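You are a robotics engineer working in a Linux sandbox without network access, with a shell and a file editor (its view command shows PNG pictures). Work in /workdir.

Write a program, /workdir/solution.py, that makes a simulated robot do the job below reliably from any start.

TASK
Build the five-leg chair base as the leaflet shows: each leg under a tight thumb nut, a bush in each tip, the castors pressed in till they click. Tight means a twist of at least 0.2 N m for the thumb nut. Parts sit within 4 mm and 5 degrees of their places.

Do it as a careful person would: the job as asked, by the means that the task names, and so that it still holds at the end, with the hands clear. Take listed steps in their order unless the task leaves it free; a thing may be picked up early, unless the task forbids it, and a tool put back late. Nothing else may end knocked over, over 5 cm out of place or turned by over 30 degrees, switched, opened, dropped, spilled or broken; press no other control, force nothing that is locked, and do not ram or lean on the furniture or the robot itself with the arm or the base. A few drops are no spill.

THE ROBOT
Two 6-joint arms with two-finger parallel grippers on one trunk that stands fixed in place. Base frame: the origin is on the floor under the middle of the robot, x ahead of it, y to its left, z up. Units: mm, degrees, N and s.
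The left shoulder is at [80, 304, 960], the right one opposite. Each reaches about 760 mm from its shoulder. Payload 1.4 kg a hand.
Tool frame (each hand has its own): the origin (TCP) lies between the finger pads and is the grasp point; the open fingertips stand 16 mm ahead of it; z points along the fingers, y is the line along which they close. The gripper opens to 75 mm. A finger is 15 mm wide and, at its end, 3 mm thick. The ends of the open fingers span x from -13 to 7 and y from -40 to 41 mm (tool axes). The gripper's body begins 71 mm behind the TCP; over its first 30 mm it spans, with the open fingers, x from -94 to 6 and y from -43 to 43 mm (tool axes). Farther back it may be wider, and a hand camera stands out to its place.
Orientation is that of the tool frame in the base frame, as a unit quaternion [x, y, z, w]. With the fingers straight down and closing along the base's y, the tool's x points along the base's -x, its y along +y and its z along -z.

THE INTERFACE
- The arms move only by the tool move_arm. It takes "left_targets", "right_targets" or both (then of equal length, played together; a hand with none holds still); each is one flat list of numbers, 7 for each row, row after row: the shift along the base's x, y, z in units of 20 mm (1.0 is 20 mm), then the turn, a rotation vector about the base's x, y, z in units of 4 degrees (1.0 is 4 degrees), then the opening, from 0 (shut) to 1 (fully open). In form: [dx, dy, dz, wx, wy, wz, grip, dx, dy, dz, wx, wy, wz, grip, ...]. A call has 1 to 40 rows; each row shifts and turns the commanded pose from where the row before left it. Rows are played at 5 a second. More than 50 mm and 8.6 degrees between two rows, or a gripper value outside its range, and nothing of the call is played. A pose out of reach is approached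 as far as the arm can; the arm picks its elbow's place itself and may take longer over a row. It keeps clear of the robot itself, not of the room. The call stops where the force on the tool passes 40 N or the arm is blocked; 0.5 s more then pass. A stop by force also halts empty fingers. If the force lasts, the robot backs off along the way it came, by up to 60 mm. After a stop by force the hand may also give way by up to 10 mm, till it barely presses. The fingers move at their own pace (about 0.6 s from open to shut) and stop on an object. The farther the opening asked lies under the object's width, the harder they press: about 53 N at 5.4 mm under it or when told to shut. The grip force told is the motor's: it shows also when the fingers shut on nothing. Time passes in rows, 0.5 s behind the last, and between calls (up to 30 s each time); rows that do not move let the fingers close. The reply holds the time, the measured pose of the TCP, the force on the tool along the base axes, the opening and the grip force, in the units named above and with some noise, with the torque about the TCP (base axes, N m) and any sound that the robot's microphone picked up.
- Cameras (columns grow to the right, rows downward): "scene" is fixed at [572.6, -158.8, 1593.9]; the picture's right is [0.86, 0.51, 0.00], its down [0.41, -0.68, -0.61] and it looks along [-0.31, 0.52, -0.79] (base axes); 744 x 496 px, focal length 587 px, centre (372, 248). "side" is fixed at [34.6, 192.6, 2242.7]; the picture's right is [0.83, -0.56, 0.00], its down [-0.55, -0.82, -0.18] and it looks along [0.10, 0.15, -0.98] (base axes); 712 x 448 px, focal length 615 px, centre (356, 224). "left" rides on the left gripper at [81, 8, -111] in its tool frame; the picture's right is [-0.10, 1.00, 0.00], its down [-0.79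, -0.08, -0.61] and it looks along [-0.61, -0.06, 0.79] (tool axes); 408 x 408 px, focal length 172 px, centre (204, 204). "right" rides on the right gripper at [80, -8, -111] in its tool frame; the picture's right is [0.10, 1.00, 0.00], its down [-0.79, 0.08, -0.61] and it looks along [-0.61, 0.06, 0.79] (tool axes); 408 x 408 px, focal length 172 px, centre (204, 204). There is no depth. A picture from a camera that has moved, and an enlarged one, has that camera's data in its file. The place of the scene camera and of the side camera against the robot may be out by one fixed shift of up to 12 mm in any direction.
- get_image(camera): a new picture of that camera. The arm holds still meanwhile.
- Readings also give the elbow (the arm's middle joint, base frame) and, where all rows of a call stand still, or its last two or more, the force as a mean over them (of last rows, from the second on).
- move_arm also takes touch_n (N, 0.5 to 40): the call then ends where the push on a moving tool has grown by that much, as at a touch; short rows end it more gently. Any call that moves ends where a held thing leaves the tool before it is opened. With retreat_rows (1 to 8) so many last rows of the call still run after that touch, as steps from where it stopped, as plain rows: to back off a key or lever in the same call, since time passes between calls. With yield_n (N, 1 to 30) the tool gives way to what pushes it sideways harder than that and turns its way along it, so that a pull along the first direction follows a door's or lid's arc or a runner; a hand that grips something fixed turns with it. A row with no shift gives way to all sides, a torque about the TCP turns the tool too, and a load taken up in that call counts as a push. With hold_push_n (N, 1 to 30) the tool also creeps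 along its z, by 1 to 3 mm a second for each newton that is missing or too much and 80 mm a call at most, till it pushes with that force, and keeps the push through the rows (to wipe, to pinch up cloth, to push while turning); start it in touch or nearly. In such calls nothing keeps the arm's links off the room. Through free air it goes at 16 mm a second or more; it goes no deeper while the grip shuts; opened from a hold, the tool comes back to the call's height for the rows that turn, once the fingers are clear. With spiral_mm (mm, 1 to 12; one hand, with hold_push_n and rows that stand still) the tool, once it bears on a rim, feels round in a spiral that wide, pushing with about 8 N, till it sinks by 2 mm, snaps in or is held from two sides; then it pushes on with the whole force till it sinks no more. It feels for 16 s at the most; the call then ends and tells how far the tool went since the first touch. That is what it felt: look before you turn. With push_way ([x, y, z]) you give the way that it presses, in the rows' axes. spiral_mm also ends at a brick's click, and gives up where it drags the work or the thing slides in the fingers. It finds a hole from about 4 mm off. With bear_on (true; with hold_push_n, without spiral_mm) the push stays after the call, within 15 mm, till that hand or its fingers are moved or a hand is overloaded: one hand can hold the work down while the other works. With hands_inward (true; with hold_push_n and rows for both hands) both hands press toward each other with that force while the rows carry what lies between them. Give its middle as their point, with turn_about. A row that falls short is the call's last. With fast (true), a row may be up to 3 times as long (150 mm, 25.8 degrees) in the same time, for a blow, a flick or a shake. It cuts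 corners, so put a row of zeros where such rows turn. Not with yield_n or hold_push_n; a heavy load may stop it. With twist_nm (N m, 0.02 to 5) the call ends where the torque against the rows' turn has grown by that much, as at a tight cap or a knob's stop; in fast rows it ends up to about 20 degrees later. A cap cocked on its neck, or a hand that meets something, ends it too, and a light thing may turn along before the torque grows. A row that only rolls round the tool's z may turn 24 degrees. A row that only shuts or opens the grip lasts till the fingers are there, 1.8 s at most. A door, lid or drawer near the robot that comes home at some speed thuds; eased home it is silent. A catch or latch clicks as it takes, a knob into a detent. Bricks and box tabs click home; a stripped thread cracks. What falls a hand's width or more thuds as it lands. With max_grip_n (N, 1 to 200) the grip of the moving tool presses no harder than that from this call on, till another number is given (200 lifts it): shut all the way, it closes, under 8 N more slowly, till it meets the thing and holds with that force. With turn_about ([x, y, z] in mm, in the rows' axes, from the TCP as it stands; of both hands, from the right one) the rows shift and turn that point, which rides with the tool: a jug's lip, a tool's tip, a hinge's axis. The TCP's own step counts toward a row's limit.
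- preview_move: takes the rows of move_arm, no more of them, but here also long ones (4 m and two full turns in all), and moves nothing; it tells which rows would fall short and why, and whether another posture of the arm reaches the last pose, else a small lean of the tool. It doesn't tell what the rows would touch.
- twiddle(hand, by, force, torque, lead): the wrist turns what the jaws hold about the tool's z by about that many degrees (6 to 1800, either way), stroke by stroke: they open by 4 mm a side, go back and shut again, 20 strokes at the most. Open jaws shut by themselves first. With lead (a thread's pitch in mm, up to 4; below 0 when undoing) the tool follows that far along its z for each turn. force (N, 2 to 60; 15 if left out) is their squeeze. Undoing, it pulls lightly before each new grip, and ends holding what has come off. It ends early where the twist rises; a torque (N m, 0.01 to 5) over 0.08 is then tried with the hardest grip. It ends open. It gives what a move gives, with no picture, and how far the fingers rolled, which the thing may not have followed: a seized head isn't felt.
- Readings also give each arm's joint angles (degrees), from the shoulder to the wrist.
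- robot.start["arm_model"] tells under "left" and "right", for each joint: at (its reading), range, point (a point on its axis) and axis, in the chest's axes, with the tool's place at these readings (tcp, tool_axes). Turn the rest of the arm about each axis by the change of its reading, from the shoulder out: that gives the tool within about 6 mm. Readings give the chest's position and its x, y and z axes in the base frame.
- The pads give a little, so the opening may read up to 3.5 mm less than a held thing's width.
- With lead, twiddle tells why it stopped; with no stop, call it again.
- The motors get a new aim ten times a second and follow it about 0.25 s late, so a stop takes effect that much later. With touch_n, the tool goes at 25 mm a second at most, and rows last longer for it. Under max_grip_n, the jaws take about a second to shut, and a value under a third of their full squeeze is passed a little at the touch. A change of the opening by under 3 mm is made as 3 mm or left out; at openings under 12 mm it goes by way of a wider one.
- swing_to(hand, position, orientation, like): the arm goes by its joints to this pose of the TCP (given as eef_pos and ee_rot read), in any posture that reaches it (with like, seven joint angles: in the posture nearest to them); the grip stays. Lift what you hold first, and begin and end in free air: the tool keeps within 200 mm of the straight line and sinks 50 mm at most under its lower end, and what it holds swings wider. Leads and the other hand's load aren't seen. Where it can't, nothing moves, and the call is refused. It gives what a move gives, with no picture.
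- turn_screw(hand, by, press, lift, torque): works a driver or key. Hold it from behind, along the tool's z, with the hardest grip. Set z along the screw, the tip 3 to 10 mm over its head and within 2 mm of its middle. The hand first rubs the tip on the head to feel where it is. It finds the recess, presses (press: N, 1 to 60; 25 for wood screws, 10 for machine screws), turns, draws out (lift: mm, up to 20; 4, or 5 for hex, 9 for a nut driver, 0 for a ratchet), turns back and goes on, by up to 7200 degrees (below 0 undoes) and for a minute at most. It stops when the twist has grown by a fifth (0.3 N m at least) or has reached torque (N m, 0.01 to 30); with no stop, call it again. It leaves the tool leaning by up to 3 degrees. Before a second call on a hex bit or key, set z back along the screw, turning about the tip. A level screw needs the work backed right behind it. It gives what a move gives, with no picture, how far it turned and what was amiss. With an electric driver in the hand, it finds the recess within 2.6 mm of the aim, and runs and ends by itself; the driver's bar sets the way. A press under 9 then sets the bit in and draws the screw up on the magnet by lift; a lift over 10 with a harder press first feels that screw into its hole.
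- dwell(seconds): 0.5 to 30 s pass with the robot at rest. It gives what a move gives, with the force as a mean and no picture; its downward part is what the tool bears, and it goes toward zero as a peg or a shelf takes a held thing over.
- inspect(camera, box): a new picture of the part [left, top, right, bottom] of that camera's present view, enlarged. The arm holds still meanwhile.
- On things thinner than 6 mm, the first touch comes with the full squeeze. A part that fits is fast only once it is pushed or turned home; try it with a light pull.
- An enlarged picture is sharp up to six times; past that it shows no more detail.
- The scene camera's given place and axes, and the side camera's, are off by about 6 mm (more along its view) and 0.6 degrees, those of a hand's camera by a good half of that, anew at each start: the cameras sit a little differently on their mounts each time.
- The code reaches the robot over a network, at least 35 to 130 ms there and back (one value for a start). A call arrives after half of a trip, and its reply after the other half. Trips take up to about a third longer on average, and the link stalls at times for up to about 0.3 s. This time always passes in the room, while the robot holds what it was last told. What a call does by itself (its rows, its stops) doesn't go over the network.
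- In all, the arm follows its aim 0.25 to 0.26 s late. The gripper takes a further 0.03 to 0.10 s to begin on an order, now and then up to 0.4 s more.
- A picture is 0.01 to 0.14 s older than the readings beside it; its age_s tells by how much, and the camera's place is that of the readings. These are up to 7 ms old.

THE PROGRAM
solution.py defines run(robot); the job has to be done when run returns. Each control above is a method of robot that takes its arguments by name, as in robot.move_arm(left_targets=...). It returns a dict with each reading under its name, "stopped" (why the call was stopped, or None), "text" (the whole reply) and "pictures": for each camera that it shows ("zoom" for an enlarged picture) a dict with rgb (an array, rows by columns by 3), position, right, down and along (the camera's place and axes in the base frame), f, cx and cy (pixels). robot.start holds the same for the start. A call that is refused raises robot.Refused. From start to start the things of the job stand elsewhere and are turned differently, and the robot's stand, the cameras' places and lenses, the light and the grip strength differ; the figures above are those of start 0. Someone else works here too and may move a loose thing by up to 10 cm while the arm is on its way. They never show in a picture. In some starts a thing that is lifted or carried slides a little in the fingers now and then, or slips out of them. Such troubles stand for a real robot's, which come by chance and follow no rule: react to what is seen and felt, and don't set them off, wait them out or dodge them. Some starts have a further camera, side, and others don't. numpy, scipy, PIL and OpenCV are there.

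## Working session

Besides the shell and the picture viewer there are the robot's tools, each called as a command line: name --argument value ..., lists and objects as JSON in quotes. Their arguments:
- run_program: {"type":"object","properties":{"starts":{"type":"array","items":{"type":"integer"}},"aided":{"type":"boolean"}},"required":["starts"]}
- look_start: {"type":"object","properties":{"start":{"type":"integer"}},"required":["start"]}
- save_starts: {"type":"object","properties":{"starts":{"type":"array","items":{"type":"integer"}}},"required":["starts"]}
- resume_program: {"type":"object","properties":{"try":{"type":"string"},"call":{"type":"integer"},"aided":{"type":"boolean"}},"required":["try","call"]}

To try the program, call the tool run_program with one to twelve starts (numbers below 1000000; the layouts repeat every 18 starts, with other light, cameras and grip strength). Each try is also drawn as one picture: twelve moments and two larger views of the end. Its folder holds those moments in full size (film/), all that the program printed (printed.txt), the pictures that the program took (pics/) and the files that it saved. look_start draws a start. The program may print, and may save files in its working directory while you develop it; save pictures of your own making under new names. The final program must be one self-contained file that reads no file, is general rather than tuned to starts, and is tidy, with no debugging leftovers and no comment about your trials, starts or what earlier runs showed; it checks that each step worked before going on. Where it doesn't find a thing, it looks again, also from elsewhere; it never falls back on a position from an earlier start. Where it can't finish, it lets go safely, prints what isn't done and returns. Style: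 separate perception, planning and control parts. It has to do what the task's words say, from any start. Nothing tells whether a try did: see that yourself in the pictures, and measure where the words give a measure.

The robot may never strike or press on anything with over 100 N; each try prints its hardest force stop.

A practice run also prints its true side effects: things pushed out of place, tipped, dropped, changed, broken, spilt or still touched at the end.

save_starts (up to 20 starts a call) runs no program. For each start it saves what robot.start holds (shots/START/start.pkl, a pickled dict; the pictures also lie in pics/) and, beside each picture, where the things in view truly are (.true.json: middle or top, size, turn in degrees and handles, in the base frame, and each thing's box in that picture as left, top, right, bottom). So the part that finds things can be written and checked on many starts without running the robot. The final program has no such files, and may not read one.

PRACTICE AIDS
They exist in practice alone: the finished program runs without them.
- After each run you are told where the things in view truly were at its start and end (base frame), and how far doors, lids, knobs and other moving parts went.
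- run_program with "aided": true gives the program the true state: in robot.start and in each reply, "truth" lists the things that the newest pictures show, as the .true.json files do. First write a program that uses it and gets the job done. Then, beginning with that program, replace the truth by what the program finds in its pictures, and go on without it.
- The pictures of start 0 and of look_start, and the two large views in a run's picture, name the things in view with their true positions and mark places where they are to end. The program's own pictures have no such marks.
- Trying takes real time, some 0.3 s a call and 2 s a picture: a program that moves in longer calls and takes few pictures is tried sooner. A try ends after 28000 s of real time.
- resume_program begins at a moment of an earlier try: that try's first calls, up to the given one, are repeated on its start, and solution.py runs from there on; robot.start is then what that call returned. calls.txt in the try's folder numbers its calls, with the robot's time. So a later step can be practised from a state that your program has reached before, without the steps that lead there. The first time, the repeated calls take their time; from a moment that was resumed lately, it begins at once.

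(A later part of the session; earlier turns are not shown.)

```bash
cd /workdir; cat x/hooks.py; cat x/o.py x/r.py; cat build.py; cat m/45_scene.py
```

```text
_print=print
class Cap(BaseException): pass
TROUBLES=[]
def print(*a):
    _print(*a);P('PRINT #%d'%N(),*a)
    if str(a[0]).startswith('trouble'): TROUBLES.append(a)
def f1(v): return '['+' '.join('%.1f'%x for x in np.ravel(v))+']'
def gd(arm,T):
    q=arm.errors.joints_for(T);return '%s t%.0f J5%+.0f J6%+.0f el%.0f'%(arm.side[0],angle_between(T[:3,2],-UP),q[4]-90,q[5],q[2])
def desc(p): return '%s %s t%.0f %.0f/%.2f'%(p.kind,middle(p).round().astype(int),angle_between(p.pose[:3,2],UP),p.merit,p.support)
def around(cls,name):
    def deco(f):
        old=getattr(cls,name) if cls else globals()[name]
        def new(*a,**k): return f(old,*a,**k)
        setattr(cls,name,new) if cls else globals().__setitem__(name,new)
    return deco
@around(None,'choose_move')
def _(old,scene,arms,kind,places,failures):
    checkpoint(JOB)
    if R.last['time_s']-R.start['time_s']>TMAX or len(TROUBLES)>=TRMAX: raise Cap()
    m=old(scene,arms,kind,places,failures)
    P('MOVE',type(m).__name__,*([desc(m.part),'c%.0f'%getattr(m,'cost',0),gd(m.arm,m.tools[0]),'op%.0f'%m.opening] if m else []));return m
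@after(Workshop,'survey')
def _(r,W,c,*a,**k):
    S=W.scene;P('survey #%d'%N(),len(c),'missing',[S.missing(k) for k in ORDER],'weak',[desc(p) for p in S.loose if p.support<.68])
    if HARD and not hasattr(S,'skip'):
        S.skip=[]
        for kind in ORDER:
            parts=S.supply(kind);pl=Planner(S,list(W.arms.values()),kind,[],False) if 0 else None
            def hard(p):
                d=min(length((middle(p)-shoulder(s))[:2]) for s in MIRROR)
                odd=0 if kind=='leg' and p.pose[2,2]>.9 else 150*(angle_between(p.pose[:3,2],UP)>(60 if kind=='castor' else 20))
                return d+odd+300*(d>640)
            S.skip+=sorted(parts,key=hard)[:max(len(parts)-len(ONLY),0)]
@around(Scene,'supply')
def _(old,S,kind):
    parts=old(S,kind)
    if sys._getframe(2).f_code.co_name!='choose_move': return parts
    return [p for p in parts if p not in getattr(S,'skip',())] or parts
@around(Workshop,'observe')
def _(old,W,arm,free=None,spots=(),screens=()):
    b={x:x.pose for x in(free or{})};t=arm.tool;views,fit=old(W,arm,free,spots,screens)
    LAST[:]=[views,'cam%s '%f1(difference(arm.tool,t))+' '.join('%s %.2f%s'%(x.kind,fit.support(x),f1(difference(x.pose,p)[[0,1,2,5]])) for x,p in b.items())]
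    if not arm.load and SNAP: snap('obs',views,W.scene.bodies())
    return views,fit
LAST=[]
@around(Workshop,'recheck')
def _(old,W,arm,part):
    p=part.pose;r=old(W,arm,part);P('  recheck #%d'%N(),r,'%.2f'%part.support,f1(difference(part.pose,p)),LAST[1] if VERB else '');return r
@around(None,'held_part')
def _(old,views,kind,tool,holds,screens):
    p=old(views,kind,tool,holds,screens)
    if SNAP: snap('held',views,[p]+screens)
    P('  held #%d %.2f'%(N(),p.support),f1(difference(inverse(tool)@p.pose,holds[0])),LAST[1] if VERB else '');return p
@around(None,'occupant')
def _(old,views,scene,kind,place):
    p=old(views,scene,kind,place)
    if SNAP: snap('occ',views,[p]+scene.bodies())
    P('  occupant #%d'%N(),kind,place,'%.2f'%p.support,'home' if scene.is_home(kind,place,p.pose) else 'NOT',f1(np.r_[scene.offset(kind,place,p.pose),difference(p.pose,scene.seat(kind,place))[3:]]),LAST[1] if VERB else '');return p
MISS=[]
@after(Arm,'approach')
def _(r,arm,*a,**k): MISS.append(f1(r))
def misses(): s=' '.join(MISS);MISS.clear();return s
@around(Arm,'lower')
def _(old,arm,*a):
    MISS.clear()
    try: old(arm,*a)
    finally: P('  lower #%d'%N(),misses())
@after(Handler,'grasp')
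def _(r,F,pick): P('  grasp','w%.1f/%.1f'%(pick.arm.width,pick.width),*([f1(difference(pick.arm.hold,pick.hold))] if r else['replan']))
@after(Planner,'destination')
def _(r,pl,arm,*a): P('  dest',r[0],*([r[1][:3,3].round(),'t%.0f'%angle_between(r[1][:3,2],UP),gd(arm,r[1]@inverse(arm.hold))] if r[1] is not None else []))
HS=[]
@after(Arm,'go_on')
def _(r,arm): HS.append(arm.tool@arm.hold if arm.hold is not None else None)
@around(Seating,'_gives_way')
def _(old,F):
    HS.clear();o=F.offset();r=old(F)
    P('  peck #%d'%N(),'IN' if r else '--','aside',f1(F.aside[:2]),'at',f1(o),'h',*['%.1f'%F.scene.offset(F.kind,F.place,h)[2] for h in HS],'end',f1(F.offset()[:2]),'Fz%.0f el%.0f'%(F.arm.force[2],F.arm.joints[2]),misses());return r
@after(Seating,'_sink')
def _(r,F,h,force,stirs): P('  sink #%d h%.1f'%(N(),r),f1(np.r_[F.offset()[:2],difference(F.arm.tool,F.goal(0))[3:]]),'Fz%.0f'%F.arm.force[2])
@around(Handler,'drag')
def _(old,F,d):
    p=d.part.pose;MISS.clear()
    try: old(F,d)
    finally: P('  drag plan',f1(d.tools[-1,:2,3]-d.tools[0,:2,3]),'went',f1(difference(d.part.pose,p)),misses())
TW=[]
@after(Screwing,'_stroke')
def _(r,F,*a): TW.append('%.2f'%F.arm.moment[2])
@around(Screwing,'_tighten')
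def _(old,F):
    P('  strokes',*TW);TW.clear();n=len(R.log);s=F.arm.side
    try: old(F)
    finally: P('  tighten',*['%.2f/%.0f'%(r[s+'_moment'][2],r[s+'_joint angles'][6]) for _,_,r in R.log[n+2:] if 'left_moment' in r])
@around(Seating,'_press')
def _(old,F):
    n=len(R.log);s=F.arm.side
    try: return old(F)
    finally: P('  press',f1(F.offset()),*['%.0f/%.1f'%(r[s+'_contact_force'][2],r[s+'_eef_pos'][2]) for _,_,r in R.log[n:] if 'left_moment' in r])
@around(Handler,'shift_hub')
def _(old,F,arm,way):
    n=len(R.log);h=F.scene.hub.pose;checkpoint(JOB)
    try: old(F,arm,way)
    finally: P('hub',f1(way),f1(difference(F.scene.hub.pose,h)),*['%.0f,%.0f/%.0f,%.0f'%(length(r['left_contact_force'][:2]),r['left_contact_force'][2],r['left_eef_pos'][0],r['left_eef_pos'][2]) for _,_,r in R.log[n:] if r.get('left_finger_force',0)>20])
def truths(W):
    T={}
    if 'truth' not in R.start: return
    for name,(lens,cam) in W.fixed.items():
        for k in range(5):
            box=lens.box_round(transform(inverse(cam.pose),transform(W.scene.hub.pose@turn_z(72*k),[110,0,40])),120)
            if box:
                for t in R.inspect(camera=name,box=box)['truth']: T[t['name'],tuple(t['centre'])]=t
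    dump('truth.pkl',list(T.values()))
import sys
VERB=0;RESUME=None;ONLY=None;HARD=False;TMAX=5000;TRMAX=10;SNAP=True
@around(Scene,'open_places')
def _(old,S,kind):
    if not ONLY: return old(S,kind)
    if not hasattr(S,'only'):
        order=np.argsort([-length(transform(S.hub.pose@turn_z(72*k),[188,0,0])-shoulder('left')) for k in PLACES]);S.only=[order[k] for k in ONLY]
    return [p for p in old(S,kind) if p in S.only]
def main(R):
    global JOB,BASE
    try:
        if RESUME:
            import glob
            BASE=RESUME[1];JOB=undump(glob.glob(f'/workdir/runs/{RESUME[0]}/ck_{RESUME[1]}.pkl')[0]);JOB.scene.settle()
            JOB.scene.__dict__.setdefault('askew',set())
            if not JOB.scene.fitted: JOB.place_hub()
            JOB.work()
        else:
            JOB=Job(R);JOB.do()
    except (Trouble,R.Refused) as t: print('gave up',t)
    except Cap: print('capped')
    JOB.finish();truths(JOB.shop)
TMAX=4500;TRMAX=12
RESUME=('041_start41',183)
import sys,glob,os
src=''.join(open(f).read() for f in sorted(glob.glob('/workdir/m/*.py')))
if len(sys.argv)>1: src+='\n'+open('/workdir/devrun.py').read()+'\n'+''.join(open(f).read()+'\n' for f in sys.argv[1:])
open('/workdir/solution.py','w').write(src)
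compile(src,'solution.py','exec')


# =============================================================================
# Perception: what is known of the work place
# =============================================================================

PLACES = range(5)
SPOKES = turn_z(72.0 * np.array(PLACES))
BEARERS = {"leg": (), "nut": (), "bush": ("leg",), "castor": ("leg", "bush")}
# The point of a part that meets the stud or enters the hole first.
TIPS = {"leg": np.array([LEG_HOLE, 0, 0]), "nut": np.zeros(3), "bush": np.zeros(3), "castor": -CASTOR_STEM * UP}
# How far above its seat a part meets the stud or the rim.
ENTRY = {"leg": STUD_TOP - CHANNEL_FLOOR, "nut": STUD_TOP - CHANNEL_FLOOR - LEG_HEIGHT, "bush": BUSH_BODY,
         "castor": CASTOR_STEM}
# How far a part in its seat may be shifted along and turned about the axes at its tip.
PLAY = {"leg": [0.7, 0.7, 1, 0.5, 0.5, 1.5], "nut": [0.6, 0.6, 2, 0.5, 0.5, 0], "bush": [0.6, 0.6, 2, 1, 1, 0],
        "castor": [0.6, 0.6, 2, 1, 1, 5]}


class Scene:
    """The fixtures, the parts that lie about, and those that are fitted (by kind and place)."""

    def __init__(self, board, hub, leaflet):
        self.board, self.hub, self.leaflet = board, hub, leaflet
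        self.mount = Body("mount", np.eye(4))
        self.loose, self.fitted = [], {}
        self.fast = set()           # the nuts that were felt tight and the castors that clicked
        self.askew = set()          # the castors that would not be swivelled outward
        self.surveyed = False
        self.settle()

    @property
    def level(self):
        return self.board.position[2]

    def settle(self):
        """Maps the things that do not move."""
        self.ground = Relief(self.level - BOARD_THICKNESS).plus(
            [self.board, self.leaflet, self.mount, Body("offside", self.board.pose)])

    def assembly(self):
        return [self.hub, *self.fitted.values()]

    def bodies(self):
        return [self.board, *self.assembly(), *self.loose]

    def relief(self, without=()):
        """The heights of all but the given bodies; before the survey, all lies under a blanket."""
        relief = self.ground.plus([body for body in self.assembly() + self.loose if body not in without])
        if not self.surveyed:
            relief.heights = np.maximum(relief.heights, self.level + 90)
        return relief

    def seat(self, kind, place):
        """The pose in which a part of this kind is to end at that place."""
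        spoke = self.hub.pose @ SPOKES[place]
        if kind == "leg":
            return spoke @ shift(STUD_RADIUS - LEG_HOLE, 0, CHANNEL_FLOOR)
        if kind == "nut":
            return spoke @ shift(STUD_RADIUS, 0, CHANNEL_FLOOR + LEG_HEIGHT)
        if kind == "bush":
            return self.fitted["leg", place].pose @ shift(LEG_SOCKET, 0, LEG_HEIGHT - BUSH_BODY)
        return shift(*self.fitted["bush", place].position + BUSH_HEIGHT * UP) @ turn_z(heading(spoke[:3, 0]))

    def offset(self, kind, place, pose):
        """Where the tip of a part with this pose is, from where it is to end."""
        return transform(pose, TIPS[kind]) - transform(self.seat(kind, place), TIPS[kind])

    def swing(self, kind, place, pose):
        """How far a part with this pose is turned about the upright from its seat; a round one never is."""
        return (kind not in ROUND) * wrap(heading(pose[:3, 0]) - heading(self.seat(kind, place)[:3, 0]))

    def is_home(self, kind, place, pose):
        turns = angle_between(pose[:3, 2], UP), self.swing(kind, place, pose) * ((kind, place) not in self.askew)
        return length(self.offset(kind, place, pose)) < 2.6 and np.hypot(*turns) < 3.5

    def fit(self, part, place):
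        """Notes a part as fitted, with the swing with which it was seen as far as its seat allows."""
        seat, swing = self.seat(part.kind, place), self.swing(part.kind, place, part.pose)
        swing = np.clip(swing, -1.5, 1.5) if part.kind == "leg" else swing
        part.pose = about_upright(transform(seat, TIPS[part.kind]), swing) @ seat
        self.fitted[part.kind, place] = part

    def place_under(self, kind, pose):
        """The open place in whose seat a part with this pose stands, if there is one."""
        for place in self.open_places(kind):
            offset = self.offset(kind, place, pose)
            if length(offset[:2]) < 3.5 and offset[2] < ENTRY[kind] + 2 and pose[2, 2] > 0.97:
                return place
        return None

    def overhangs(self, hubs):
        """How far each socket lies beyond the board's edge, for one or many poses of the hub."""
        sockets = transform(inverse(self.board.pose) @ hubs, transform(SPOKES, [SOCKET_RADIUS, 0, 0]))
        return (abs(sockets[..., :2]) - BOARD_HALF).max(-1)

    def open_places(self, kind):
        """The places that lack a part of this kind and have what must be there before it."""
        before = ORDER[:ORDER.index(kind)]
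        return [place for place in PLACES if (kind, place) not in self.fitted
                and all((other, place) in self.fitted for other in before)]

    def missing(self, kind):
        """How many parts of this kind are nowhere known."""
        return len(PLACES) - sum(body.kind == kind for body in self.bodies())

    def supply(self, kind):
        """The loose parts of a kind; of too many, the most clearly seen."""
        parts = sorted((part for part in self.loose if part.kind == kind), key=lambda part: -part.merit)
        return parts[:len(parts) + self.missing(kind)]

    def drop_phantoms(self):
        """Forgets faintly seen parts of which there would be too many."""
        self.loose = [part for part in self.loose if part.support > 0.72 or part in self.supply(part.kind)]

    def carry(self, motion, but=()):
        """Moves the hub and all that is fitted to it."""
        for body in self.assembly():
            if body not in but:
                body.pose = motion @ body.pose

    def move_board(self, pose):
        """Gives the board another pose, and takes along all that is on it."""
        motion, on_board = pose @ inverse(self.board.pose), Relief(0.0).plus([self.board])
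        for body in [self.board] + [part for part in self.loose if on_board.top(middle(part)) > 0]:
            body.pose = motion @ body.pose
        self.carry(motion)
        self.settle()


def occupant(views, scene, kind, place):
    """The part of this kind that best explains the views of a seat, be it home or not."""
    seat = scene.seat(kind, place)
    tip, poses = transform(seat, TIPS[kind]), seat[None]
    if kind == "leg":
        yaw, pitch = grid(np.arange(-30, 31, 3.0), np.arange(0, 10, 3.0))
        poses = about_upright(tip, yaw) @ seat @ shift(LEG_SOCKET) @ turn_y(pitch) @ shift(-LEG_SOCKET)
    if kind == "castor":
        poses = about_upright(tip, np.arange(0, 360, 6.0)) @ seat
    rough = best_rated(views[1:] or views, kind, poses, np.outer(np.arange(0, ENTRY[kind] + 1, 1.5), UP))
    home, *others = (fit_part(views if kind == "leg" else views[1:] or views, kind, pose,
                              hinged(pose @ shift(*TIPS[kind]), pose[:3, 3], PLAY[kind]), scene.bodies())
                     for pose in (seat, *rough))
    other = most_telling(others)
    return other if other.merit > home.merit + 6 else home
```

```bash
cd /workdir; cat m/40_parts.py; cat devrun.py; cat ed.py
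```

```text
# =============================================================================
# Perception: finding and telling apart the loose parts
# =============================================================================

ORDER = ("leg", "nut", "bush", "castor")
ROUND = ("nut", "bush")
MIDDLES = {"leg": np.array([0, 0, 11.0]), "nut": np.array([0, 0, 11.0]), "bush": np.array([0, 0, 19.0]),
           "castor": CASTOR_AXLE}
SIZES = {"leg": 90.0, "nut": 15.0, "bush": 20.0, "castor": 50.0}       # of a ball round the middle
# The ways in which a part can lie, as a turn and the height of its middle; the handiest comes first.
RESTS = {kind: np.array([shift(z=height) @ turn @ shift(*-MIDDLES[kind]) for turn, height in ways])
         for kind, ways in {
             "leg": [(turn_x(0), 11), (turn_x(90), 13.2), (turn_x(180), 11), (turn_x(270), 13.2)],
             "nut": [(turn_x(0), 11), (turn_y(90), 13.3), (turn_x(180), 5)],
             "bush": [(turn_x(0), 19), (turn_y(77.3), 12.3), (turn_x(180), 3)],
             "castor": [(turn_y(47.3), 26), (turn_y(-88), 25.6), (turn_x(90), 24.4), (turn_x(-90), 24.4)]}.items()}


def middle(part):
    return transform(part.pose, MIDDLES[part.kind])


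def best_views(views, place):
    """Up to four views, each of another camera, that show the surroundings of a place best."""
    ring = place + transform(turn_z(np.arange(0, 360, 30.0))[:, None], [[15, 0, 0], [35, 0, 15]]).reshape(-1, 3)
    rated = [(view.shows(view.project(ring)).mean(), view) for view in views]
    chosen = {}
    for share, view in sorted(rated, key=lambda entry: -entry[0] ** 3 * entry[1].scale(place)):
        if share > 0.6 and len(chosen) < 4:
            chosen.setdefault(view.camera, view)
    return list(chosen.values())


def rate_poses(views, shape, poses, offsets, tolerance):
    """How well a shape's edges agree with the views, for each pose shifted by each offset."""
    scores = np.zeros((len(poses), len(offsets)))
    marks = transform(poses[::len(poses) // 20 + 1], shape.points[::8])
    place, every = marks.mean((0, 1)), 1 + (len(poses) > 20)
    for view in views:
        if not view.shows(view.project(marks)).any():
            continue
        eyes = transform(inverse(poses), view.camera.position)
        points, tangents = shape.edges(eyes)
        owners, edges = np.indices(points.shape[:2])[:, :, ::every].reshape(2, -1)
        points = points[owners, edges]
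        shown = ~blocked(points + CHAMFER_DEPTH * unit(eyes[owners] - points), eyes[owners], shape.solids)
        owners, points, tangents = owners[shown], points[shown], tangents[edges[shown]]
        pixels, _, normals = edge_normals(view, transform(poses[owners], points[:, None])[:, 0],
                                          (poses[owners, :3, :3] @ tangents[..., None])[..., 0])
        responses = view.responses(int(np.clip(round(tolerance * view.scale(place)), 3, 15)))
        rows, columns = responses.shape[1:]
        layers = np.round(heading(normals) / 22.5).astype(int) % 8
        cells = layers * rows * columns + np.floor(pixels).astype(int) @ [1, columns]
        steps = np.round(view.project(place + offsets) - view.project(place)).astype(int) @ [1, columns]
        values = responses.take(cells[:, None] + steps, mode="clip").astype(np.float32) - 0.15
        values[~view.shows(pixels)] = 0
        scores += every * np.add.reduceat(values, np.searchsorted(owners, np.arange(len(poses))))
    return scores


def best_rated(views, kind, poses, offsets, bonus=0.0):
    """Three distinct poses, out of these shifted by the offsets, at which a part agrees best with the views."""
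    shifted, shape = shift(*offsets.T) @ poses[:, None], SHAPES[kind]
    if kind == "leg":       # so long a thing changes its look when it is shifted close to the camera
        poses, offsets = shifted.reshape(-1, 4, 4), np.zeros((1, 3))
    scores = (rate_poses(views, shape, poses, offsets, 2.5).reshape(shifted.shape[:2]) + bonus).ravel()
    shifted = shifted.reshape(-1, 4, 4)
    marks, found = transform(shifted, shape.points[::25]), []
    for _ in range(3):
        found.append(shifted[scores.argmax()])
        scores[length(marks - marks[scores.argmax()]).max(1) < 3.5] = -np.inf
    return found


def stands(kind, pose):
    """Whether a round part has its axis upright, so that its heading does not matter."""
    return kind in ROUND and abs(pose[2, 2]) > 0.99


def spun(kind, rest, step):
    return turn_z(np.arange(0, 1 if stands(kind, rest) else 360, step)) @ rest


def fit_part(views, kind, pose, freedom, screens):
    """A part fitted from a first guess, with its support; its merit is what it explains less what it lacks."""
    part = Body(kind, pose)
    reach = np.clip(3 * max(view.scale(part.position) for view in views), 4, 10)
    fit = Fit(views, [part], {part: freedom}, (reach, 0.7 * reach, 0.5 * reach, 2, 2), screens)
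    above_clutter = rate_poses(views, part.shape, part.pose[None], np.zeros((1, 3)), 3.0)[0, 0]
    part.merit, part.support = (fit.hits[part] - 0.4 * fit.seen[part] + above_clutter) / len(views), fit.support()
    return part


def ways_to_lie(kind):
    """Stacks of poses in which a thing may lie round a spot on the floor; a leg has one end there."""
    if kind == "wheels":
        return [shift(z=25 + 10 * np.sin(np.radians(2 * lean))) @ turn_z(np.arange(0, span, step)) @ turn_x(lean)
                for lean, span, step in ((0, 180, 15), (15, 360, 15), (35, 360, 20), (72, 360, 45), (90, 1, 1))]
    ends, step = ((-69, 69), 5) if kind == "leg" else ((0,), 15)
    return [np.concatenate([spun(kind, shift(end) @ rest, step) for end in ends]) for rest in RESTS[kind]]


def guesses(views, kind, place, reach, floor):
    """The best pose, with its rating, for each way in which a thing can lie on the floor round this place."""
    step = max(reach / 7, 1.5)
    x, y = grid(*[np.arange(-reach, reach + 0.1, step)] * 2)
    spots = place + np.c_[x, y, 0 * x]
    margins = (2, 22) if kind == "wheels" else (2,)
    offsets = np.unique(np.concatenate([np.c_[x, y, floor.top(spots, m) - place[2]] for m in margins]), axis=0)
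    found = []
    for poses in ways_to_lie(kind):
        scores = rate_poses(views, SHAPES[kind], shift(*place) @ poses, offsets, max(3.0, step))
        pose, offset = np.unravel_index(scores.argmax(), scores.shape)
        found.append((scores.max() / len(views), shift(*place + offsets[offset]) @ poses[pose]))
    return sorted(found, key=lambda guess: -guess[0])


def most_telling(parts):
    return max(parts, key=lambda part: part.merit, default=None)


def could_lie(poses, screens):
    """Which poses of a castor have its stem neither buried nor in the air with nothing under it."""
    solids = [solid for body in screens for solid in body.solids()]
    stems = transform(poses, [[0, 0, 3 - CASTOR_STEM], [0, 0, -5], [0, 0, 15]])
    over_axle = stems[:, 0, 2] - transform(poses, CASTOR_AXLE)[:, 2]
    borne = (abs(poses[:, 2, 1]) > 0.6) | (abs(over_axle + 19) < 12) | inside(stems, solids, 9).any(1)
    return borne & ~inside(stems[:, :2], solids, -3.5).any(1)


def is_racked(poses, screens):
    """Which poses of a castor have it upright in a hole of the rack."""
    holes = np.concatenate([transform(body.pose, RACK_HOLES) for body in screens if body.kind == "board"])
    return (length(poses[..., None, :3, 3] - holes).min(-1) < 5.5) & (poses[..., 2, 2] > 0.96)


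def castor_on(views, wheels, screens, held=False):
    """The castor that has its wheels at this pose, by a search for its stem all round the axle."""
    spin, flip = grid(np.arange(0, 360, 5.0), np.array([0, 180]))
    poses = wheels @ turn_y(spin) @ turn_z(flip) @ shift(*-CASTOR_AXLE)
    scores = rate_poses(views, SHAPES["castor"], poses, np.zeros((1, 3)), 3.0)[:, 0]
    if not held:
        racked = is_racked(poses, screens)
        scores += 15 * len(views) * could_lie(poses, screens)
        poses, scores = (poses[racked], scores[racked]) if racked.any() else (poses, scores)
    return most_telling(fit_part(views, "castor", poses[k], loosely(2, 3), screens) for k in np.argsort(-scores)[:3])


def best_guess(views, kind, poses, screens):
    """Fits guesses as lying just so, and the best of them also as leaning, and returns the best part."""
    if kind == "wheels":
        wheels = most_telling(fit_part(views, kind, pose, loosely(5, 10), screens) for pose in poses)
        wheels = fit_part(views, kind, wheels.pose, loosely(4, 8), screens)
        return castor_on(views, wheels.pose, screens) if wheels.support > 0.4 else wheels
    part = most_telling(fit_part(views, kind, pose, sliding(4, 0 if stands(kind, pose) else 8), screens)
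                        for pose in poses)
    if 0.25 < part.support < 0.88:
        leaning = fit_part(views, kind, part.pose, loosely(4, 8), screens)
        if leaning.support > part.support + 0.07 and leaning.merit > 1.1 * part.merit:
            return leaning
    return part


def believable(part, screens):
    """Whether a fitted part shows well enough, and not where another is."""
    others = [solid for body in screens if body.kind in ORDER for solid in body.solids()]
    return (part.kind in ORDER and part.support > (0.6 if part.kind == "leg" else 0.5) and part.merit > 22
            and inside(part.points(), others, 1).mean() < 0.2)


def identify(views, place, floor, screens, again=True):
    """The part that shows round a place on the floor, or None; a doubtful one is sought again round itself."""
    rated = {thing: guesses(views, thing, place, 32 if thing == "wheels" else 14, floor)
             for thing in ("leg", "nut", "bush", "wheels")}
    enough = max(0.5 * max(found[0][0] for found in rated.values()), 14)
    parts = [best_guess(views, thing, [pose for score, pose in found[:3] if score > 0.75 * found[0][0]], screens)
             for thing, found in rated.items() if found[0][0] > enough]
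    best = most_telling(parts)
    if again and best and best.kind in ROUND and 0.4 < best.support < 0.72:
        parts.append(identify(views, np.r_[middle(best)[:2], place[2]], floor, screens, False))
    return most_telling(part for part in parts if part and believable(part, screens))


def refit(views, part, screens):
    """A known part fitted anew, as it lay or, if that tells clearly more, shifted or with its stem elsewhere."""
    if part.kind == "castor":
        found = fit_part(views, "castor", part.pose, np.diag([4, 4, 1, 2, 2, 6]), screens)
        if part.pose[2, 2] > 0.97:
            return found
        other = castor_on(views, found.pose @ shift(*CASTOR_AXLE), screens)
        better = other.merit > found.merit + 15 and could_lie(other.pose[None], screens)[0]
        return other if better or is_racked(other.pose, screens) else found
    found = best_guess(views, part.kind, [part.pose], screens)
    if found.support > 0.75:
        return found
    x, y = grid(*[np.arange(-14, 14.1, 2.0)] * 2)
    poses = about_upright(middle(part), np.zeros(1) if stands(part.kind, part.pose) else np.arange(-8, 9, 2.0))
    shifted = best_rated(views, part.kind, poses @ part.pose, np.c_[x, y, 0 * x])
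    return most_telling([found, best_guess(views, part.kind, shifted, screens)])


def held_part(views, kind, tool, holds, screens):
    """The part in the fingers, from guesses at its pose in the tool frame; if they fit badly, from a search."""
    def fitted(hold, spreads):
        pose = tool @ hold
        for some in (views[:1], views[1:] if kind != "leg" else views)[:len(views)]:
            part = fit_part(some, kind, pose, hinged(pinch, pose[:3, 3], spreads), screens)
            pose = part.pose
        return part

    pinch, close = tool @ shift(z=10), views[1:] or views
    part = most_telling(fitted(hold, [1.5, 1, 1, 0.5, 3 if kind == "castor" else 1.5, 0.5]) for hold in holds)
    if kind == "castor":        # its body swings round the axle between the wheels
        other = castor_on(close, part.pose @ shift(*CASTOR_AXLE), screens, held=True)
        part = other if other.merit > part.merit + 8 else part
    if part.support > 0.7:
        return part
    x, z = grid(np.arange(-12, 12.1, 2.0), np.arange(-8, 8.1, 2.0))
    spins = np.arange(-180, 180, 6.0) if kind != "leg" else np.arange(-24, 25, 2.0)
    poses = pinch @ turn_y(spins) @ inverse(pinch) @ tool @ holds[0]
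    poses = best_rated(close, kind, poses, np.c_[x, 0 * x, z] @ tool[:3, :3].T, -abs(spins[:, None]) / 15)
    other = most_telling(fitted(inverse(tool) @ pose, [3, 1.5, 3, 3, 5, 3]) for pose in poses)
    return other if other.merit > part.merit + 10 and other.support > part.support + 0.08 else part


def has_slid(first_hold, hold):
    slide = difference(inverse(hold), inverse(first_hold))
    return length(slide[:3]) > 8 or length(slide[3:]) > 12


def racked_castor(views, hole, screens):
    """The castor that stands in the rack's hole at this place, or None."""
    poses = shift(*hole - UP) @ turn_z(np.arange(0, 360, 6.0)) @ turn_y(2)
    scores = rate_poses(views, SHAPES["castor"], poses, np.zeros((1, 3)), 3.0)
    part = fit_part(views, "castor", poses[scores.argmax()], np.diag([0.3, 0.3, 0.1, 1, 1, 6]), screens)
    return part if believable(part, screens) and part.support > 0.55 and length(part.position - hole) < 4 else None


def pegged_bush(views, peg, screens):
    """The bush that stands on the peg at this place, or None."""
    part = fit_part(views, "bush", shift(*peg), sliding(2, 0), screens)
    return part if believable(part, screens) and part.support > 0.6 and length(part.position - peg) < 3 else None


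def stir(views, places, solids):
    """How much the views show at each place of edges that run all ways and are not those of the solids."""
    total, count = np.zeros(len(places)), np.zeros(len(places))
    for view in views:
        if view.shows(view.project(places)).mean() < 0.02:
            continue
        covered = view.hidden.copy()
        for solid in solids:
            view.cover(covered, solid_corners(solid), 3)
        across, down = view.slopes()
        products = [(a * b).sum(2) for a, b in ((across, across), (across, down), (down, down))]
        power = products[0] + products[2] + 1e-9
        weight = np.clip((np.sqrt(power) - 0.02) / 0.04, 0, 1) * (covered == 0) / power
        xx, xy, yy = (cv2.GaussianBlur(product * weight, (0, 0), 8 * view.scale(places.mean(0)))
                      for product in products)
        pixels = view.project(places)
        clear = view.shows(pixels) & (view.sample(covered, pixels[None])[0] == 0)
        weaker_way = (xx + yy) / 2 - np.hypot((xx - yy) / 2, xy)
        total += clear * np.sqrt(np.maximum(view.sample(weaker_way, pixels[None])[0], 0))
        count += clear
    return total / (count + 0.3)


def find_parts(views, scene, centre, half, thorough=False):
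    """Finds anew the loose parts in a square round the centre; if thorough, also faint ones and those on the hub."""
    square = inverse(shift(*centre) @ turn_z(heading(scene.board.pose[:3, 0])))
    for part in [part for part in scene.loose if abs(transform(square, middle(part))[:2]).max() < half]:
        near = best_views(views, middle(part))
        if near and scene.place_under(part.kind, part.pose) is None:
            scene.loose.remove(part)
            part = refit(near, part, scene.bodies())
            if believable(part, scene.bodies()) and part.support > 0.62:
                scene.loose.append(part)
    for homes, finder in ((RACK_HOLES, racked_castor), (PEGS, pegged_bush)):
        for home in transform(scene.board.pose, homes):
            near = abs(transform(square, home)[:2]).max() < half + 20 and best_views(views, home)
            part = near and finder(near, home, scene.bodies())
            scene.loose += [part] if part else []
    x, y = grid(*[np.arange(-half - 12, half + 12.1, 3.0)] * 2)
    places = transform(inverse(square), np.c_[x, y, 0 * x])
    floor = Relief(scene.level - BOARD_THICKNESS).plus([scene.board] + scene.assembly() * thorough)
    places[:, 2] = floor.top(places)
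    on_board = transform(inverse(scene.board.pose), places)
    untried, signs = (on_board[:, 0] > -BOARD_HALF[0] - 45) & (on_board[:, 1] < BOARD_HALF[1] + 12), None
    for _ in range(30):
        if signs is None:
            known = [scene.mount, scene.leaflet, *scene.loose] + scene.assembly() * (not thorough)
            solids = scene.board.solids()[1:] + [solid for body in known for solid in body.solids()]
            signs = stir(views, places + 14 * UP, solids)
        best = (signs * untried).argmax()
        if signs[best] * untried[best] < (0.15 if thorough else 0.27):
            return
        untried &= length(places - places[best]) > 20
        near = best_views(views, places[best])
        part = near and identify(near, places[best], floor, scene.bodies())
        if part:
            scene.loose.append(part)
            signs = None
import pickle,time,traceback,re,os,io
np.set_printoptions(precision=2,suppress=True,linewidth=250)
cv2.setNumThreads(1)
BASE=0
class Logged:
    def __init__(s,robot):
        s.r=robot;s.start=robot.start;s.Refused=robot.Refused;s.log=[('start',{},s.slim(robot.start))];s.last=dict(robot.start)
    def slim(s,r):
        r=dict(r)
        if 'pictures' in r: r['pictures']={k:{a:b for a,b in dict(p).items() if a!='rgb'} for k,p in r['pictures'].items()}
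        return r
    def __getattr__(s,name):
        if name.startswith('_'): raise AttributeError(name)
        def call(**k):
            try: r=getattr(s.r,name)(**k)
            except s.Refused as e:
                s.log.append((name,k,{'refused':str(e)}));P('REFUSED',name,str(e)[:200]);raise
            s.log.append((name,k,s.slim(r)));s.last.update(r)
            if r.get('stopped') or 'heard' in r['text']: P('  !!',name,'#%d'%N(),r.get('stopped'),[l for l in extra(r) if 'heard' in l])
            return r
        return call
_out=[]
def P(*v):
    if not _out: _out.append(open('out.txt','w',buffering=1))
    _out[0].write(' '.join(map(str,v))+'\n')
def N(): return BASE+len(R.log)-1
def extra(r): return [l for l in r['text'].split('\n') if not re.match(r'(left_|right_|chest|time_s)',l)]
class Pk(pickle.Pickler):
    def persistent_id(s,o):
        if isinstance(o,type) and globals().get(o.__name__) is o and o.__module__==Body.__module__: return 'c:'+o.__name__
        if isinstance(o,Logged): return 'r:'
        if isinstance(o,Shape):
            for k,v in SHAPES.items():
                if v is o: return 's:'+k
        if isinstance(o,Relief): return 'n:'
class Un(pickle.Unpickler):
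    def persistent_load(s,p): return {'c':lambda:globals()[p[2:]],'r':lambda:globals().get('R'),'s':lambda:SHAPES[p[2:]],'n':lambda:None}[p[0]]()
def dump(name,obj):
    with open(name,'wb') as f: Pk(f).dump(obj)
def undump(name): return Un(open(name,'rb')).load()
def checkpoint(W): dump('ck_%d.pkl'%N(),W);P('CK',N(),'t%.0f'%R.last['time_s'],'cpu%.0f'%time.process_time())
def restore(run,n):
    global BASE
    import glob
    BASE=n;W=undump(glob.glob(f'/workdir/runs/{run}_*/ck_{n}.pkl')[0]);W.scene.settle();return W
def overlay(view,bodies,scale=1,screens=(),mask=False):
    im=view.rgb.copy()
    if mask: im[view.hidden>0]=(im[view.hidden>0]*.7+np.array([0,50,0])).astype(np.uint8)
    im=cv2.resize(im,None,fx=scale,fy=scale,interpolation=cv2.INTER_CUBIC);S=[s for b in list(bodies)+list(screens) for s in b.solids()]
    col={'board':(0,255,255),'hub':(255,0,255),'leg':(0,255,0),'nut':(255,0,0),'bush':(0,0,255),'castor':(255,255,0)}
    for b in bodies:
        Q,_=visible_edges(view,b,S)
        for u in view.project(transform(b.pose,Q))*scale-.5: cv2.circle(im,(int(u[0]*16),int(u[1]*16)),14,col.get(b.kind,(255,0,0)),-1,cv2.LINE_AA,4)
    return im
def side_by_side(ims):
    h=max(i.shape[0] for i in ims);return np.hstack([np.pad(i,((0,h-i.shape[0]),(0,0),(0,0))) for i in ims])
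def snap(tag,views,bodies): cv2.imwrite(f'o{N():04d}_{tag}.jpg',side_by_side([overlay(v,bodies) for v in views])[...,::-1])
def after(cls,name):
    def deco(f):
        old=getattr(cls,name) if cls else globals()[name]
        def new(*a,**k):
            r=old(*a,**k);f(r,*a,**k);return r
        setattr(cls,name,new) if cls else globals().__setitem__(name,new)
    return deco
def run(robot):
    global R
    R=Logged(robot)
    try: main(R)
    except Exception: P(traceback.format_exc());print(traceback.format_exc()[-400:])
    finally: pickle.dump(R.log,open('log.pkl','wb'));P('END t%.0f cpu%.0f'%(R.last['time_s'],time.process_time()))
def sub(f,a,b,n=1):
    f='/workdir/m/'+f if '/' not in f else f
    s=open(f).read();assert a in s,(f,a);open(f,'w').write(s.replace(a,b,n))
def between(f,a,b,new):
    f='/workdir/m/'+f if '/' not in f else f
    s=open(f).read();i=s.index(a);j=s.index(b,i+1) if b else len(s);open(f,'w').write(s[:i]+new+s[j:])
```

```bash
cd /workdir; cat m/30_vision.py; cat dev.py
```

```text
# =============================================================================
# Perception: fitting models to the edges in pictures
# =============================================================================

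class Camera:
    """The pose of a camera (x right, y down, z ahead), shared by its pictures."""

    def __init__(self, pose):
        self.pose = np.array(pose)

    @property
    def position(self):
        return self.pose[:3, 3]


class Lens:
    """What a camera covers when its picture is not enlarged."""

    def __init__(self, picture):
        self.focal, self.centre = picture["f"], np.array([picture["cx"], picture["cy"]])
        self.size = np.array(picture["rgb"].shape[1::-1])

    def box_round(self, point, radius):
        """The part of the picture that holds a ball round this point (camera frame), if any."""
        pixel = self.centre + self.focal * point[:2] / max(point[2], 1e-3)
        if (pixel < 0).any() or (pixel > self.size).any():
            return None
        share = np.clip(2 * radius * self.focal * length(point) / point[2] ** 2 / self.size.min(), 1 / 6, 1)
        corner = np.clip(pixel - share * self.size / 2, 0, (1 - share) * self.size)
        return np.r_[corner, corner + share * self.size].tolist()


def stated_camera_pose(picture):
    axes = np.array([picture["right"], picture["down"], picture["along"]], float).T
    return make_pose(picture["position"], Rotation.from_matrix(axes).as_matrix())


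class View:
    """One picture, with its brightness and warmth (red over blue) on a log scale."""

    def __init__(self, picture, camera):
        self.camera, self.rgb = camera, picture["rgb"]
        self.focal, self.centre = picture["f"], np.array([picture["cx"], picture["cy"]])
        self.size = np.array(self.rgb.shape[1::-1])
        logs = np.log(self.rgb.astype(np.float32) + 20)
        channels = np.dstack([logs.mean(2), 1.2 * (logs[..., 0] - logs[..., 2])])
        self.channels = cv2.GaussianBlur(channels, (0, 0), 0.7)
        self.hidden = np.zeros(self.rgb.shape[:2], np.uint8)

    def local(self, points):
        return (points - self.camera.position) @ self.camera.pose[:3, :3]

    def project(self, points):
        """Pixel places of points; those behind the camera land far outside."""
        local = self.local(points)
        return self.centre + self.focal * local[..., :2] / np.maximum(local[..., 2:], 1e-3)

    def on_level(self, pixels, height):
        """The points at that height which show at these pixels."""
        flat = (np.asarray(pixels, float) - self.centre) / self.focal
        rays = np.concatenate([flat, np.ones_like(flat[..., :1])], -1) @ self.camera.pose[:3, :3].T
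        drop = np.minimum(rays[..., 2:], -1e-3)
        return self.camera.position + rays * (height - self.camera.position[2]) / drop

    def scale(self, point):
        """Pixels to a millimetre at that point."""
        return self.focal / max(self.local(point)[2], 20.0)

    def shows(self, pixels, border=0):
        inside = ((pixels >= border) & (pixels < self.size - border)).all(-1)
        cells = np.where(inside[..., None], pixels, 0).astype(int)
        return inside & (self.hidden[cells[..., 1], cells[..., 0]] == 0)

    def sample(self, image, pixels):
        """Values of an image of this view's size at pixel places (rows of places)."""
        places = np.clip(pixels - 0.5, -1e4, 1e4).astype(np.float32)
        return cv2.remap(image, places[..., 0], places[..., 1], cv2.INTER_LINEAR,
                         borderMode=cv2.BORDER_REPLICATE)

    def cover(self, mask, corners, margin):
        """Marks in a mask the convex hull of these points, widened by margin (mm)."""
        corners = corners[self.local(corners)[:, 2] > 15]
        if len(corners) >= 3:
            hull = cv2.convexHull(np.clip(self.project(corners), -3e4, 3e4).astype(np.int32))
            cv2.fillConvexPoly(mask, hull, 1)
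            cv2.polylines(mask, [hull], True, 1, int(np.clip(2 * margin * self.scale(corners.mean(0)), 1, 200)))

    def hide(self, corners, margin):
        self.cover(self.hidden, corners, margin)

    def without(self, body):
        """A copy of this view in which the body is hidden, so that its edges are not taken for another's."""
        view = copy.copy(self)
        view.hidden = self.hidden.copy()
        for solid in body.solids():
            view.hide(solid_corners(solid), 0.9)
        return view

    def slopes(self):
        return [cv2.Sobel(self.channels, cv2.CV_32F, dx, 1 - dx, scale=0.125) for dx in (1, 0)]

    def responses(self, tolerance):
        """For eight directions, how surely an edge of that direction lies within tolerance (pixels)."""
        slopes = self.slopes()
        across = [length(slopes[0] * np.cos(a) + slopes[1] * np.sin(a)).astype(np.float32)
                  for a in np.radians(22.5 * np.arange(8))]
        disc = cv2.getStructuringElement(cv2.MORPH_ELLIPSE, (tolerance | 1, tolerance | 1))
        layers = []
        for k in range(8):
            strength = np.clip((across[k] - 1.6 * across[k - 4] - 0.01) / 0.035, 0, 1) * (self.hidden == 0)
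            strength = cv2.GaussianBlur(cv2.dilate(strength, disc), (0, 0), 0.4 * tolerance)
            layers.append(strength - 0.7 * cv2.blur(strength, (8 * tolerance + 9,) * 2))
        return np.array(layers, np.float16)

    def agreement(self, points, tangents, tolerance):
        """How well edge points (any array of them) lie on edges; 0 where they do not show."""
        pixels, _, normals = edge_normals(self, points, tangents)
        shown = self.shows(pixels)
        cells = np.where(shown[..., None], pixels, 0).astype(int)
        directions = np.round(heading(normals) / 22.5).astype(int) % 8
        return self.responses(tolerance)[directions, cells[..., 1], cells[..., 0]].astype(np.float32) * shown


def solid_corners(solid):
    pose, half, is_round = solid
    angles = np.radians(np.arange(15, 360, 30) if is_round else np.arange(45, 360, 90))
    ring = np.c_[np.cos(angles), np.sin(angles)] * (1.03 if is_round else np.sqrt(2))
    return transform(pose, np.array([(x, y, z) for x, y in ring for z in (-1, 1)]) * half)


def crossing(solid, starts, ways):
    """At which multiples of their ways rays enter and leave a solid (enter >= leave: they miss it)."""
    pose, half, is_round = solid
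    starts, ways = (starts - pose[:3, 3]) @ pose[:3, :3], ways @ pose[:3, :3]
    ways[abs(ways) < 1e-9] = 1e-9
    ends = np.stack([(-half - starts) / ways, (half - starts) / ways])
    enter, leave = ends.min(0).max(1), ends.max(0).min(1)
    if is_round:
        a, b = (ways[:, :2] ** 2).sum(1), (starts[:, :2] * ways[:, :2]).sum(1)
        root = np.sqrt(np.maximum(b * b - a * ((starts[:, :2] ** 2).sum(1) - half[0] ** 2), 0))
        enter, leave = np.maximum(enter, (-b - root) / a), np.minimum(leave, (root - b) / a)
    return enter, leave


def inside(points, solids, margin=0.0):
    """Which of the points lie within margin of one of the solids."""
    result = np.zeros(points.shape[:-1], bool)
    for pose, half, is_round in solids:
        local = (points - pose[:3, 3]) @ pose[:3, :3]
        result |= (abs(local) < half + margin).all(-1) & (length(local[..., :2]) * is_round < half[0] + margin)
    return result


def blocked(points, eye, solids):
    """Which of the points lie behind or inside one of the solids, seen from eye."""
    result = np.zeros(len(points), bool)
    rays = eye - points
    sights = unit(rays)
    for pose, half, is_round in solids:
        offsets = pose[:3, 3] - points
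        along = np.maximum((offsets * sights).sum(1), 0)
        near = np.flatnonzero(~result & ((offsets ** 2).sum(1) - along ** 2 < half @ half))
        if len(near):
            enter, leave = crossing((pose, half - 0.2, is_round), points[near], rays[near])
            result[near] = (leave > np.maximum(enter, 0)) & (enter < 1)
    return result


CHAMFER_DEPTH = 2.0         # an edge sunk this little under a face still shows


def visible_edges(view, body, solids):
    """Edge points and tangents of a body, in its own frame, that show in a view."""
    points, tangents = body.shape.edges(transform(inverse(body.pose), view.camera.position))
    placed = transform(body.pose, points)
    keep = np.flatnonzero(view.shows(view.project(placed), 3))
    nearer = placed[keep] + CHAMFER_DEPTH * unit(view.camera.position - placed[keep])
    keep = keep[~blocked(nearer, view.camera.position, solids)]
    return points[keep], tangents[keep]


def edge_normals(view, points, tangents):
    pixels = view.project(points)
    along = unit(view.project(points + 0.1 * tangents) - pixels)
    return pixels, along, np.stack([-along[..., 1], along[..., 0]], -1)


def match_edges(view, points, tangents, reach):
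    """For each model point the edge within reach (pixels) across it: place, normal, weight."""
    pixels, along, normals = edge_normals(view, points, tangents)
    steps = np.arange(-reach - 1, reach + 1.1, 0.5)
    lines = pixels[:, None] + steps[:, None] * normals[:, None]
    profiles = sum(view.sample(view.channels, lines + aside * along[:, None]) for aside in (-1.5, 0, 1.5)) / 3
    slopes, steps = length(profiles[:, 2:] - profiles[:, :-2]), steps[2:-2]
    before, middle, after = slopes[:, :-2], slopes[:, 1:-1], slopes[:, 2:]
    merit = (middle >= before) * (middle >= after) * np.sqrt(middle) * np.exp(-1.4 * (steps / reach) ** 2)
    merit *= view.shows(lines[:, 2:-2])
    best = np.arange(len(points)), merit.argmax(1)
    bend = np.minimum(before[best] - 2 * middle[best] + after[best], -1e-9)
    offsets = steps[best[1]] + np.clip(0.25 * (before[best] - after[best]) / bend, -0.5, 0.5)
    weights = np.clip((middle[best] - 0.02) / 0.05, 0, 1) * (merit[best] > 0)
    return pixels + offsets[:, None] * normals, normals, weights


def loosely(shift_mm, turn_deg):
    return np.diag([shift_mm] * 3 + [turn_deg] * 3).astype(float)


def sliding(shift_mm, turn_deg):
    return np.diag([shift_mm, shift_mm, 0, 0, 0, turn_deg]).astype(float)


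def hinged(frame, origin, spreads):
    """The freedom of a body with this origin to shift along and turn about the axes of a frame."""
    axes = frame[:3, :3]
    levers = np.radians(np.cross(axes.T, origin - frame[:3, 3])).T
    return np.block([[axes, levers], [np.zeros((3, 3)), axes]]) * spreads


class Fit:
    """Moves cameras and bodies until the bodies' edges lie on those in the views.

    freedom maps each camera or body that may move to a 6 x 6 matrix whose columns
    are its likely shifts and turns. Bodies under screens only hide others.
    """

    EDGE_NOISE, SHAPE_NOISE = 0.6, 0.3          # pixels and mm

    def __init__(self, views, bodies, freedom, reaches=(8, 6, 4, 3, 2, 2), screens=()):
        self.views, self.bodies = views, bodies
        self.screens = [body for body in screens if body not in bodies]
        self.columns = {thing: slice(6 * k, 6 * k + 6) for k, thing in enumerate(freedom)}
        self.freedom, self.starts = freedom, {thing: thing.pose for thing in freedom}
        self.state = np.zeros(6 * len(freedom))
        self.information = np.eye(len(self.state))
        for number, reach in enumerate(reaches):
            if number % 2 == 0:
                self._choose_edges()
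            matches = self._match(reach)
            for _ in range(3 if freedom else 0):
                self._step(matches, reach)
        self._rate(self._match(2.5))

    def _choose_edges(self):
        solids = [solid for body in self.bodies + self.screens for solid in body.solids()]
        edges = [(view, body, *visible_edges(view, body, solids))
                 for view in self.views for body in self.bodies]
        self.edges = [entry for entry in edges if len(entry[2])]

    def _match(self, reach):
        return [match_edges(view, transform(body.pose, points), tangents @ body.pose[:3, :3].T, reach)
                for view, body, points, tangents in self.edges]

    def _step(self, matches, reach):
        information, pull = np.eye(len(self.state)), self.state.copy()
        for (view, body, points, _), (places, normals, weights) in zip(self.edges, matches):
            placed = transform(body.pose, points)
            local = view.local(placed)
            misses = ((view.project(placed) - places) * normals).sum(1)
            slopes = np.c_[normals, -(normals * local[:, :2]).sum(1) / local[:, 2]]
            slopes = (slopes * view.focal / local[:, 2:]) @ view.camera.pose[:3, :3].T
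            rows = np.zeros((len(points), len(self.state)))
            for thing, sign in ((body, 1), (view.camera, -1)):
                if thing in self.freedom:
                    turns = np.radians(np.cross(placed - thing.position, slopes))
                    rows[:, self.columns[thing]] = sign * np.c_[slopes, turns] @ self.freedom[thing]
            noise = np.hypot(self.EDGE_NOISE, self.SHAPE_NOISE * view.focal / local[:, 2])
            weights = weights / (1 + (misses / np.maximum(noise, reach / 4)) ** 2) / noise ** 2
            information += rows.T @ (rows * weights[:, None])
            pull += rows.T @ (weights * misses)
        self.state -= np.linalg.solve(information, pull)
        self.information = information
        for thing, start in self.starts.items():
            thing.pose = nudge(self.freedom[thing] @ self.state[self.columns[thing]], start[:3, 3]) @ start

    def _rate(self, matches):
        self.seen = {body: 0 for body in self.bodies}
        self.hits = {body: 0.0 for body in self.bodies}
        for (view, body, points, _), (places, _, weights) in zip(self.edges, matches):
            misses = length(view.project(transform(body.pose, points)) - places)
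            tolerance = 0.9 + 0.2 * view.scale(body.position)
            self.seen[body] += len(points)
            self.hits[body] += (weights * (misses < tolerance)).sum()

    def support(self, body=None):
        """The share of a body's visible edge points (or of all) that lie on an edge."""
        bodies = self.bodies if body is None else [body]
        return sum(self.hits[b] for b in bodies) / max(sum(self.seen[b] for b in bodies), 1)

    def covariance(self, thing):
        columns, freedom = self.columns[thing], self.freedom[thing]
        return freedom @ np.linalg.inv(self.information)[columns, columns] @ freedom.T


def grid(*axes):
    """All combinations of the values of the axes, as one array for each axis."""
    return [values.ravel() for values in np.meshgrid(*axes)]


def placed_edges(view, bodies, screens):
    """The edge points and tangents (base frame) of all the bodies, as far as they show in a view."""
    solids = [solid for body in [*bodies, *screens] for solid in body.solids()]
    edges = [(body.pose, *visible_edges(view, body, solids)) for body in bodies]
    return (np.concatenate([transform(pose, points) for pose, points, _ in edges]),
            np.concatenate([tangents @ pose[:3, :3].T for pose, _, tangents in edges]))


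def find_shift(view, bodies, screens):
    """How far bodies that stand together truly are beside their places, by a search in a close view."""
    camera, start, results = view.camera, view.camera.pose, []
    points, tangents = placed_edges(view, bodies, screens)
    x, y = grid(*[np.arange(-8, 8.1, 1.0)] * 2)
    shifts = np.c_[x, y, 0 * x]
    scores = view.agreement(points + shifts[:, None], tangents, 5).sum(1)
    for _ in range(3):
        best = shifts[scores.argmax()]
        scores[length(shifts - best) < 2.2] = -np.inf
        camera.pose = shift(*-best) @ start
        fit = Fit([view], bodies, {camera: sliding(1.5, 0)}, (6, 4, 3, 2), screens)
        results.append((sum(fit.hits.values()) - 0.5 * length(best), start[:3, 3] - camera.position))
    camera.pose = start
    return max(results, key=lambda result: result[0])[1]


def find_camera(view, bodies, covariance, screens=()):
    """Fits a view's camera to known bodies, after a search over its turn if that is unsure."""
    camera, start = view.camera, view.camera.pose
    reach = min(2.5 * np.sqrt(np.diag(covariance)[3:].max()), 10.5)
    if reach > 1.5:
        points, tangents = (edges[::2] for edges in placed_edges(view, bodies, screens))
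        steps = np.arange(-reach, reach + 0.1, 1.3)
        turns = Rotation.from_rotvec(np.transpose(grid(steps, steps, steps)), degrees=True).as_matrix()
        scores = view.agreement((points - camera.position) @ turns + camera.position, tangents @ turns, 4).sum(1)
        starts = [make_pose(camera.position, turns[k] @ start[:3, :3]) for k in np.argsort(-scores)[[0, 3, 9]]]
        freedom = loosely(12, 2)
    else:
        starts, freedom = [start], 2 * np.linalg.cholesky(covariance)
    results = []
    for camera.pose in starts:
        results.append((Fit([view], bodies, {camera: freedom}, (9, 7, 5, 4, 3, 2, 2), screens), camera.pose))
    fit, camera.pose = max(results, key=lambda result: sum(result[0].hits.values()))
    return fit
import glob,pickle,numpy as np,cv2,os,json,sys
from PIL import Image
_src=''.join(open(f).read() for f in sorted(glob.glob('/workdir/m/*.py')))+'\n'+open('/workdir/devrun.py').read()
_f='/workdir/v/_all.py';open(_f,'w').write(_src)
exec(compile(_src,_f,'exec'))
P=print
def save(ims,name='a',gamma=1,cols=99):
    rows=[side_by_side(ims[k:k+cols]) for k in range(0,len(ims),cols)];w=max(r.shape[1] for r in rows)
    im=np.vstack([np.pad(r,((0,0),(0,w-r.shape[1]),(0,0))) for r in rows])
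    Image.fromarray((255*(im/255.)**gamma).astype(np.uint8)).save(f'/workdir/v/{name}.png')
def rundir(start,run='*'): return sorted(glob.glob(f'/workdir/runs/{run}_start{start}'))[-1]
def loadlog(run): return pickle.load(open(run+'/log.pkl','rb'))
def rd(f): return np.array(Image.open(f).convert('RGB'))
def truth_of(s):
    T={}
    for f in glob.glob(f'/workdir/shots/{s%18}/pics/*.true.json')+glob.glob(f'/workdir/shots/{s%18+18}/pics/*.true.json'):
        for t in json.load(open(f))['things']: T[(t['name'],tuple(t['centre']))]=t
    return list(T.values())
def start_of(s): return pickle.load(open(f'/workdir/shots/{s}/start.pkl','rb'))
_cams={}
def mkview(d):
    v=View(d,_cams.setdefault(d['pose'].tobytes(),Camera(d['pose'])));v.hidden=d['hidden'];return v
def tiles_of(s):
    W,out=undump(sorted(glob.glob(f'/workdir/runs/*_start{s}/tiles.pkl'))[-1]);W.scene.settle();return W,out
_idx={};_logs={}
def pic(run,n):
    d=f'/workdir/runs/{run}'
    if run not in _idx:
        _logs[run]=loadlog(d);_idx[run]=[(f,json.load(open(f))) for f in glob.glob(d+'/pics/*.json') if 'true' not in f]
    base=0 if _logs[run][0][2]['time_s']<1 else min(int(f.split('ck_')[1][:-4]) for f in glob.glob(d+'/ck_*'))
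    name,p=list(_logs[run][n-base][2]['pictures'].items())[0]
    f=min(_idx[run],key=lambda e:abs(np.array(e[1]['position'])-p['position']).sum()+abs(e[1]['f']-p['f'])+abs(e[1]['cx']-p['cx'])+abs(e[1]['cy']-p['cy'])+50*abs(e[1].get('age_s',0)-p.get('age_s',0)))[0]
    return dict(p,rgb=rd(f[:-4]+'png'))
def job_before(run,n):
    k=max(k for k in(int(f.split('ck_')[1][:-4]) for f in glob.glob(f'/workdir/runs/{run}/ck_*')) if k<=n)
    J=undump(f'/workdir/runs/{run}/ck_{k}.pkl');J.scene.settle();return J
def views_at(run,n,side='left',J=None):
    "the views of the observation that ended at call n, with the arm as it was"
    J=J or job_before(run,n);pic(run,n);L=_logs[run];m=n
    base=0 if L[0][2]['time_s']<1 else min(int(f.split('ck_')[1][:-4]) for f in glob.glob(f'/workdir/runs/{run}/ck_*'))
    while L[m-base][0]!='get_image': m-=1
    side=L[m-base][1]['camera'];arm=J.shop.arms[side];k=m
    while 'left_eef_pos' not in L[k-base][2]: k-=1
    arm.take_readings(L[k-base][2]);arm.correction=np.eye(4)
    w=arm.view(pic(run,m));return J,arm,[w]+[arm.view(pic(run,k),w.camera) for k in range(m+1,n+1)]
```

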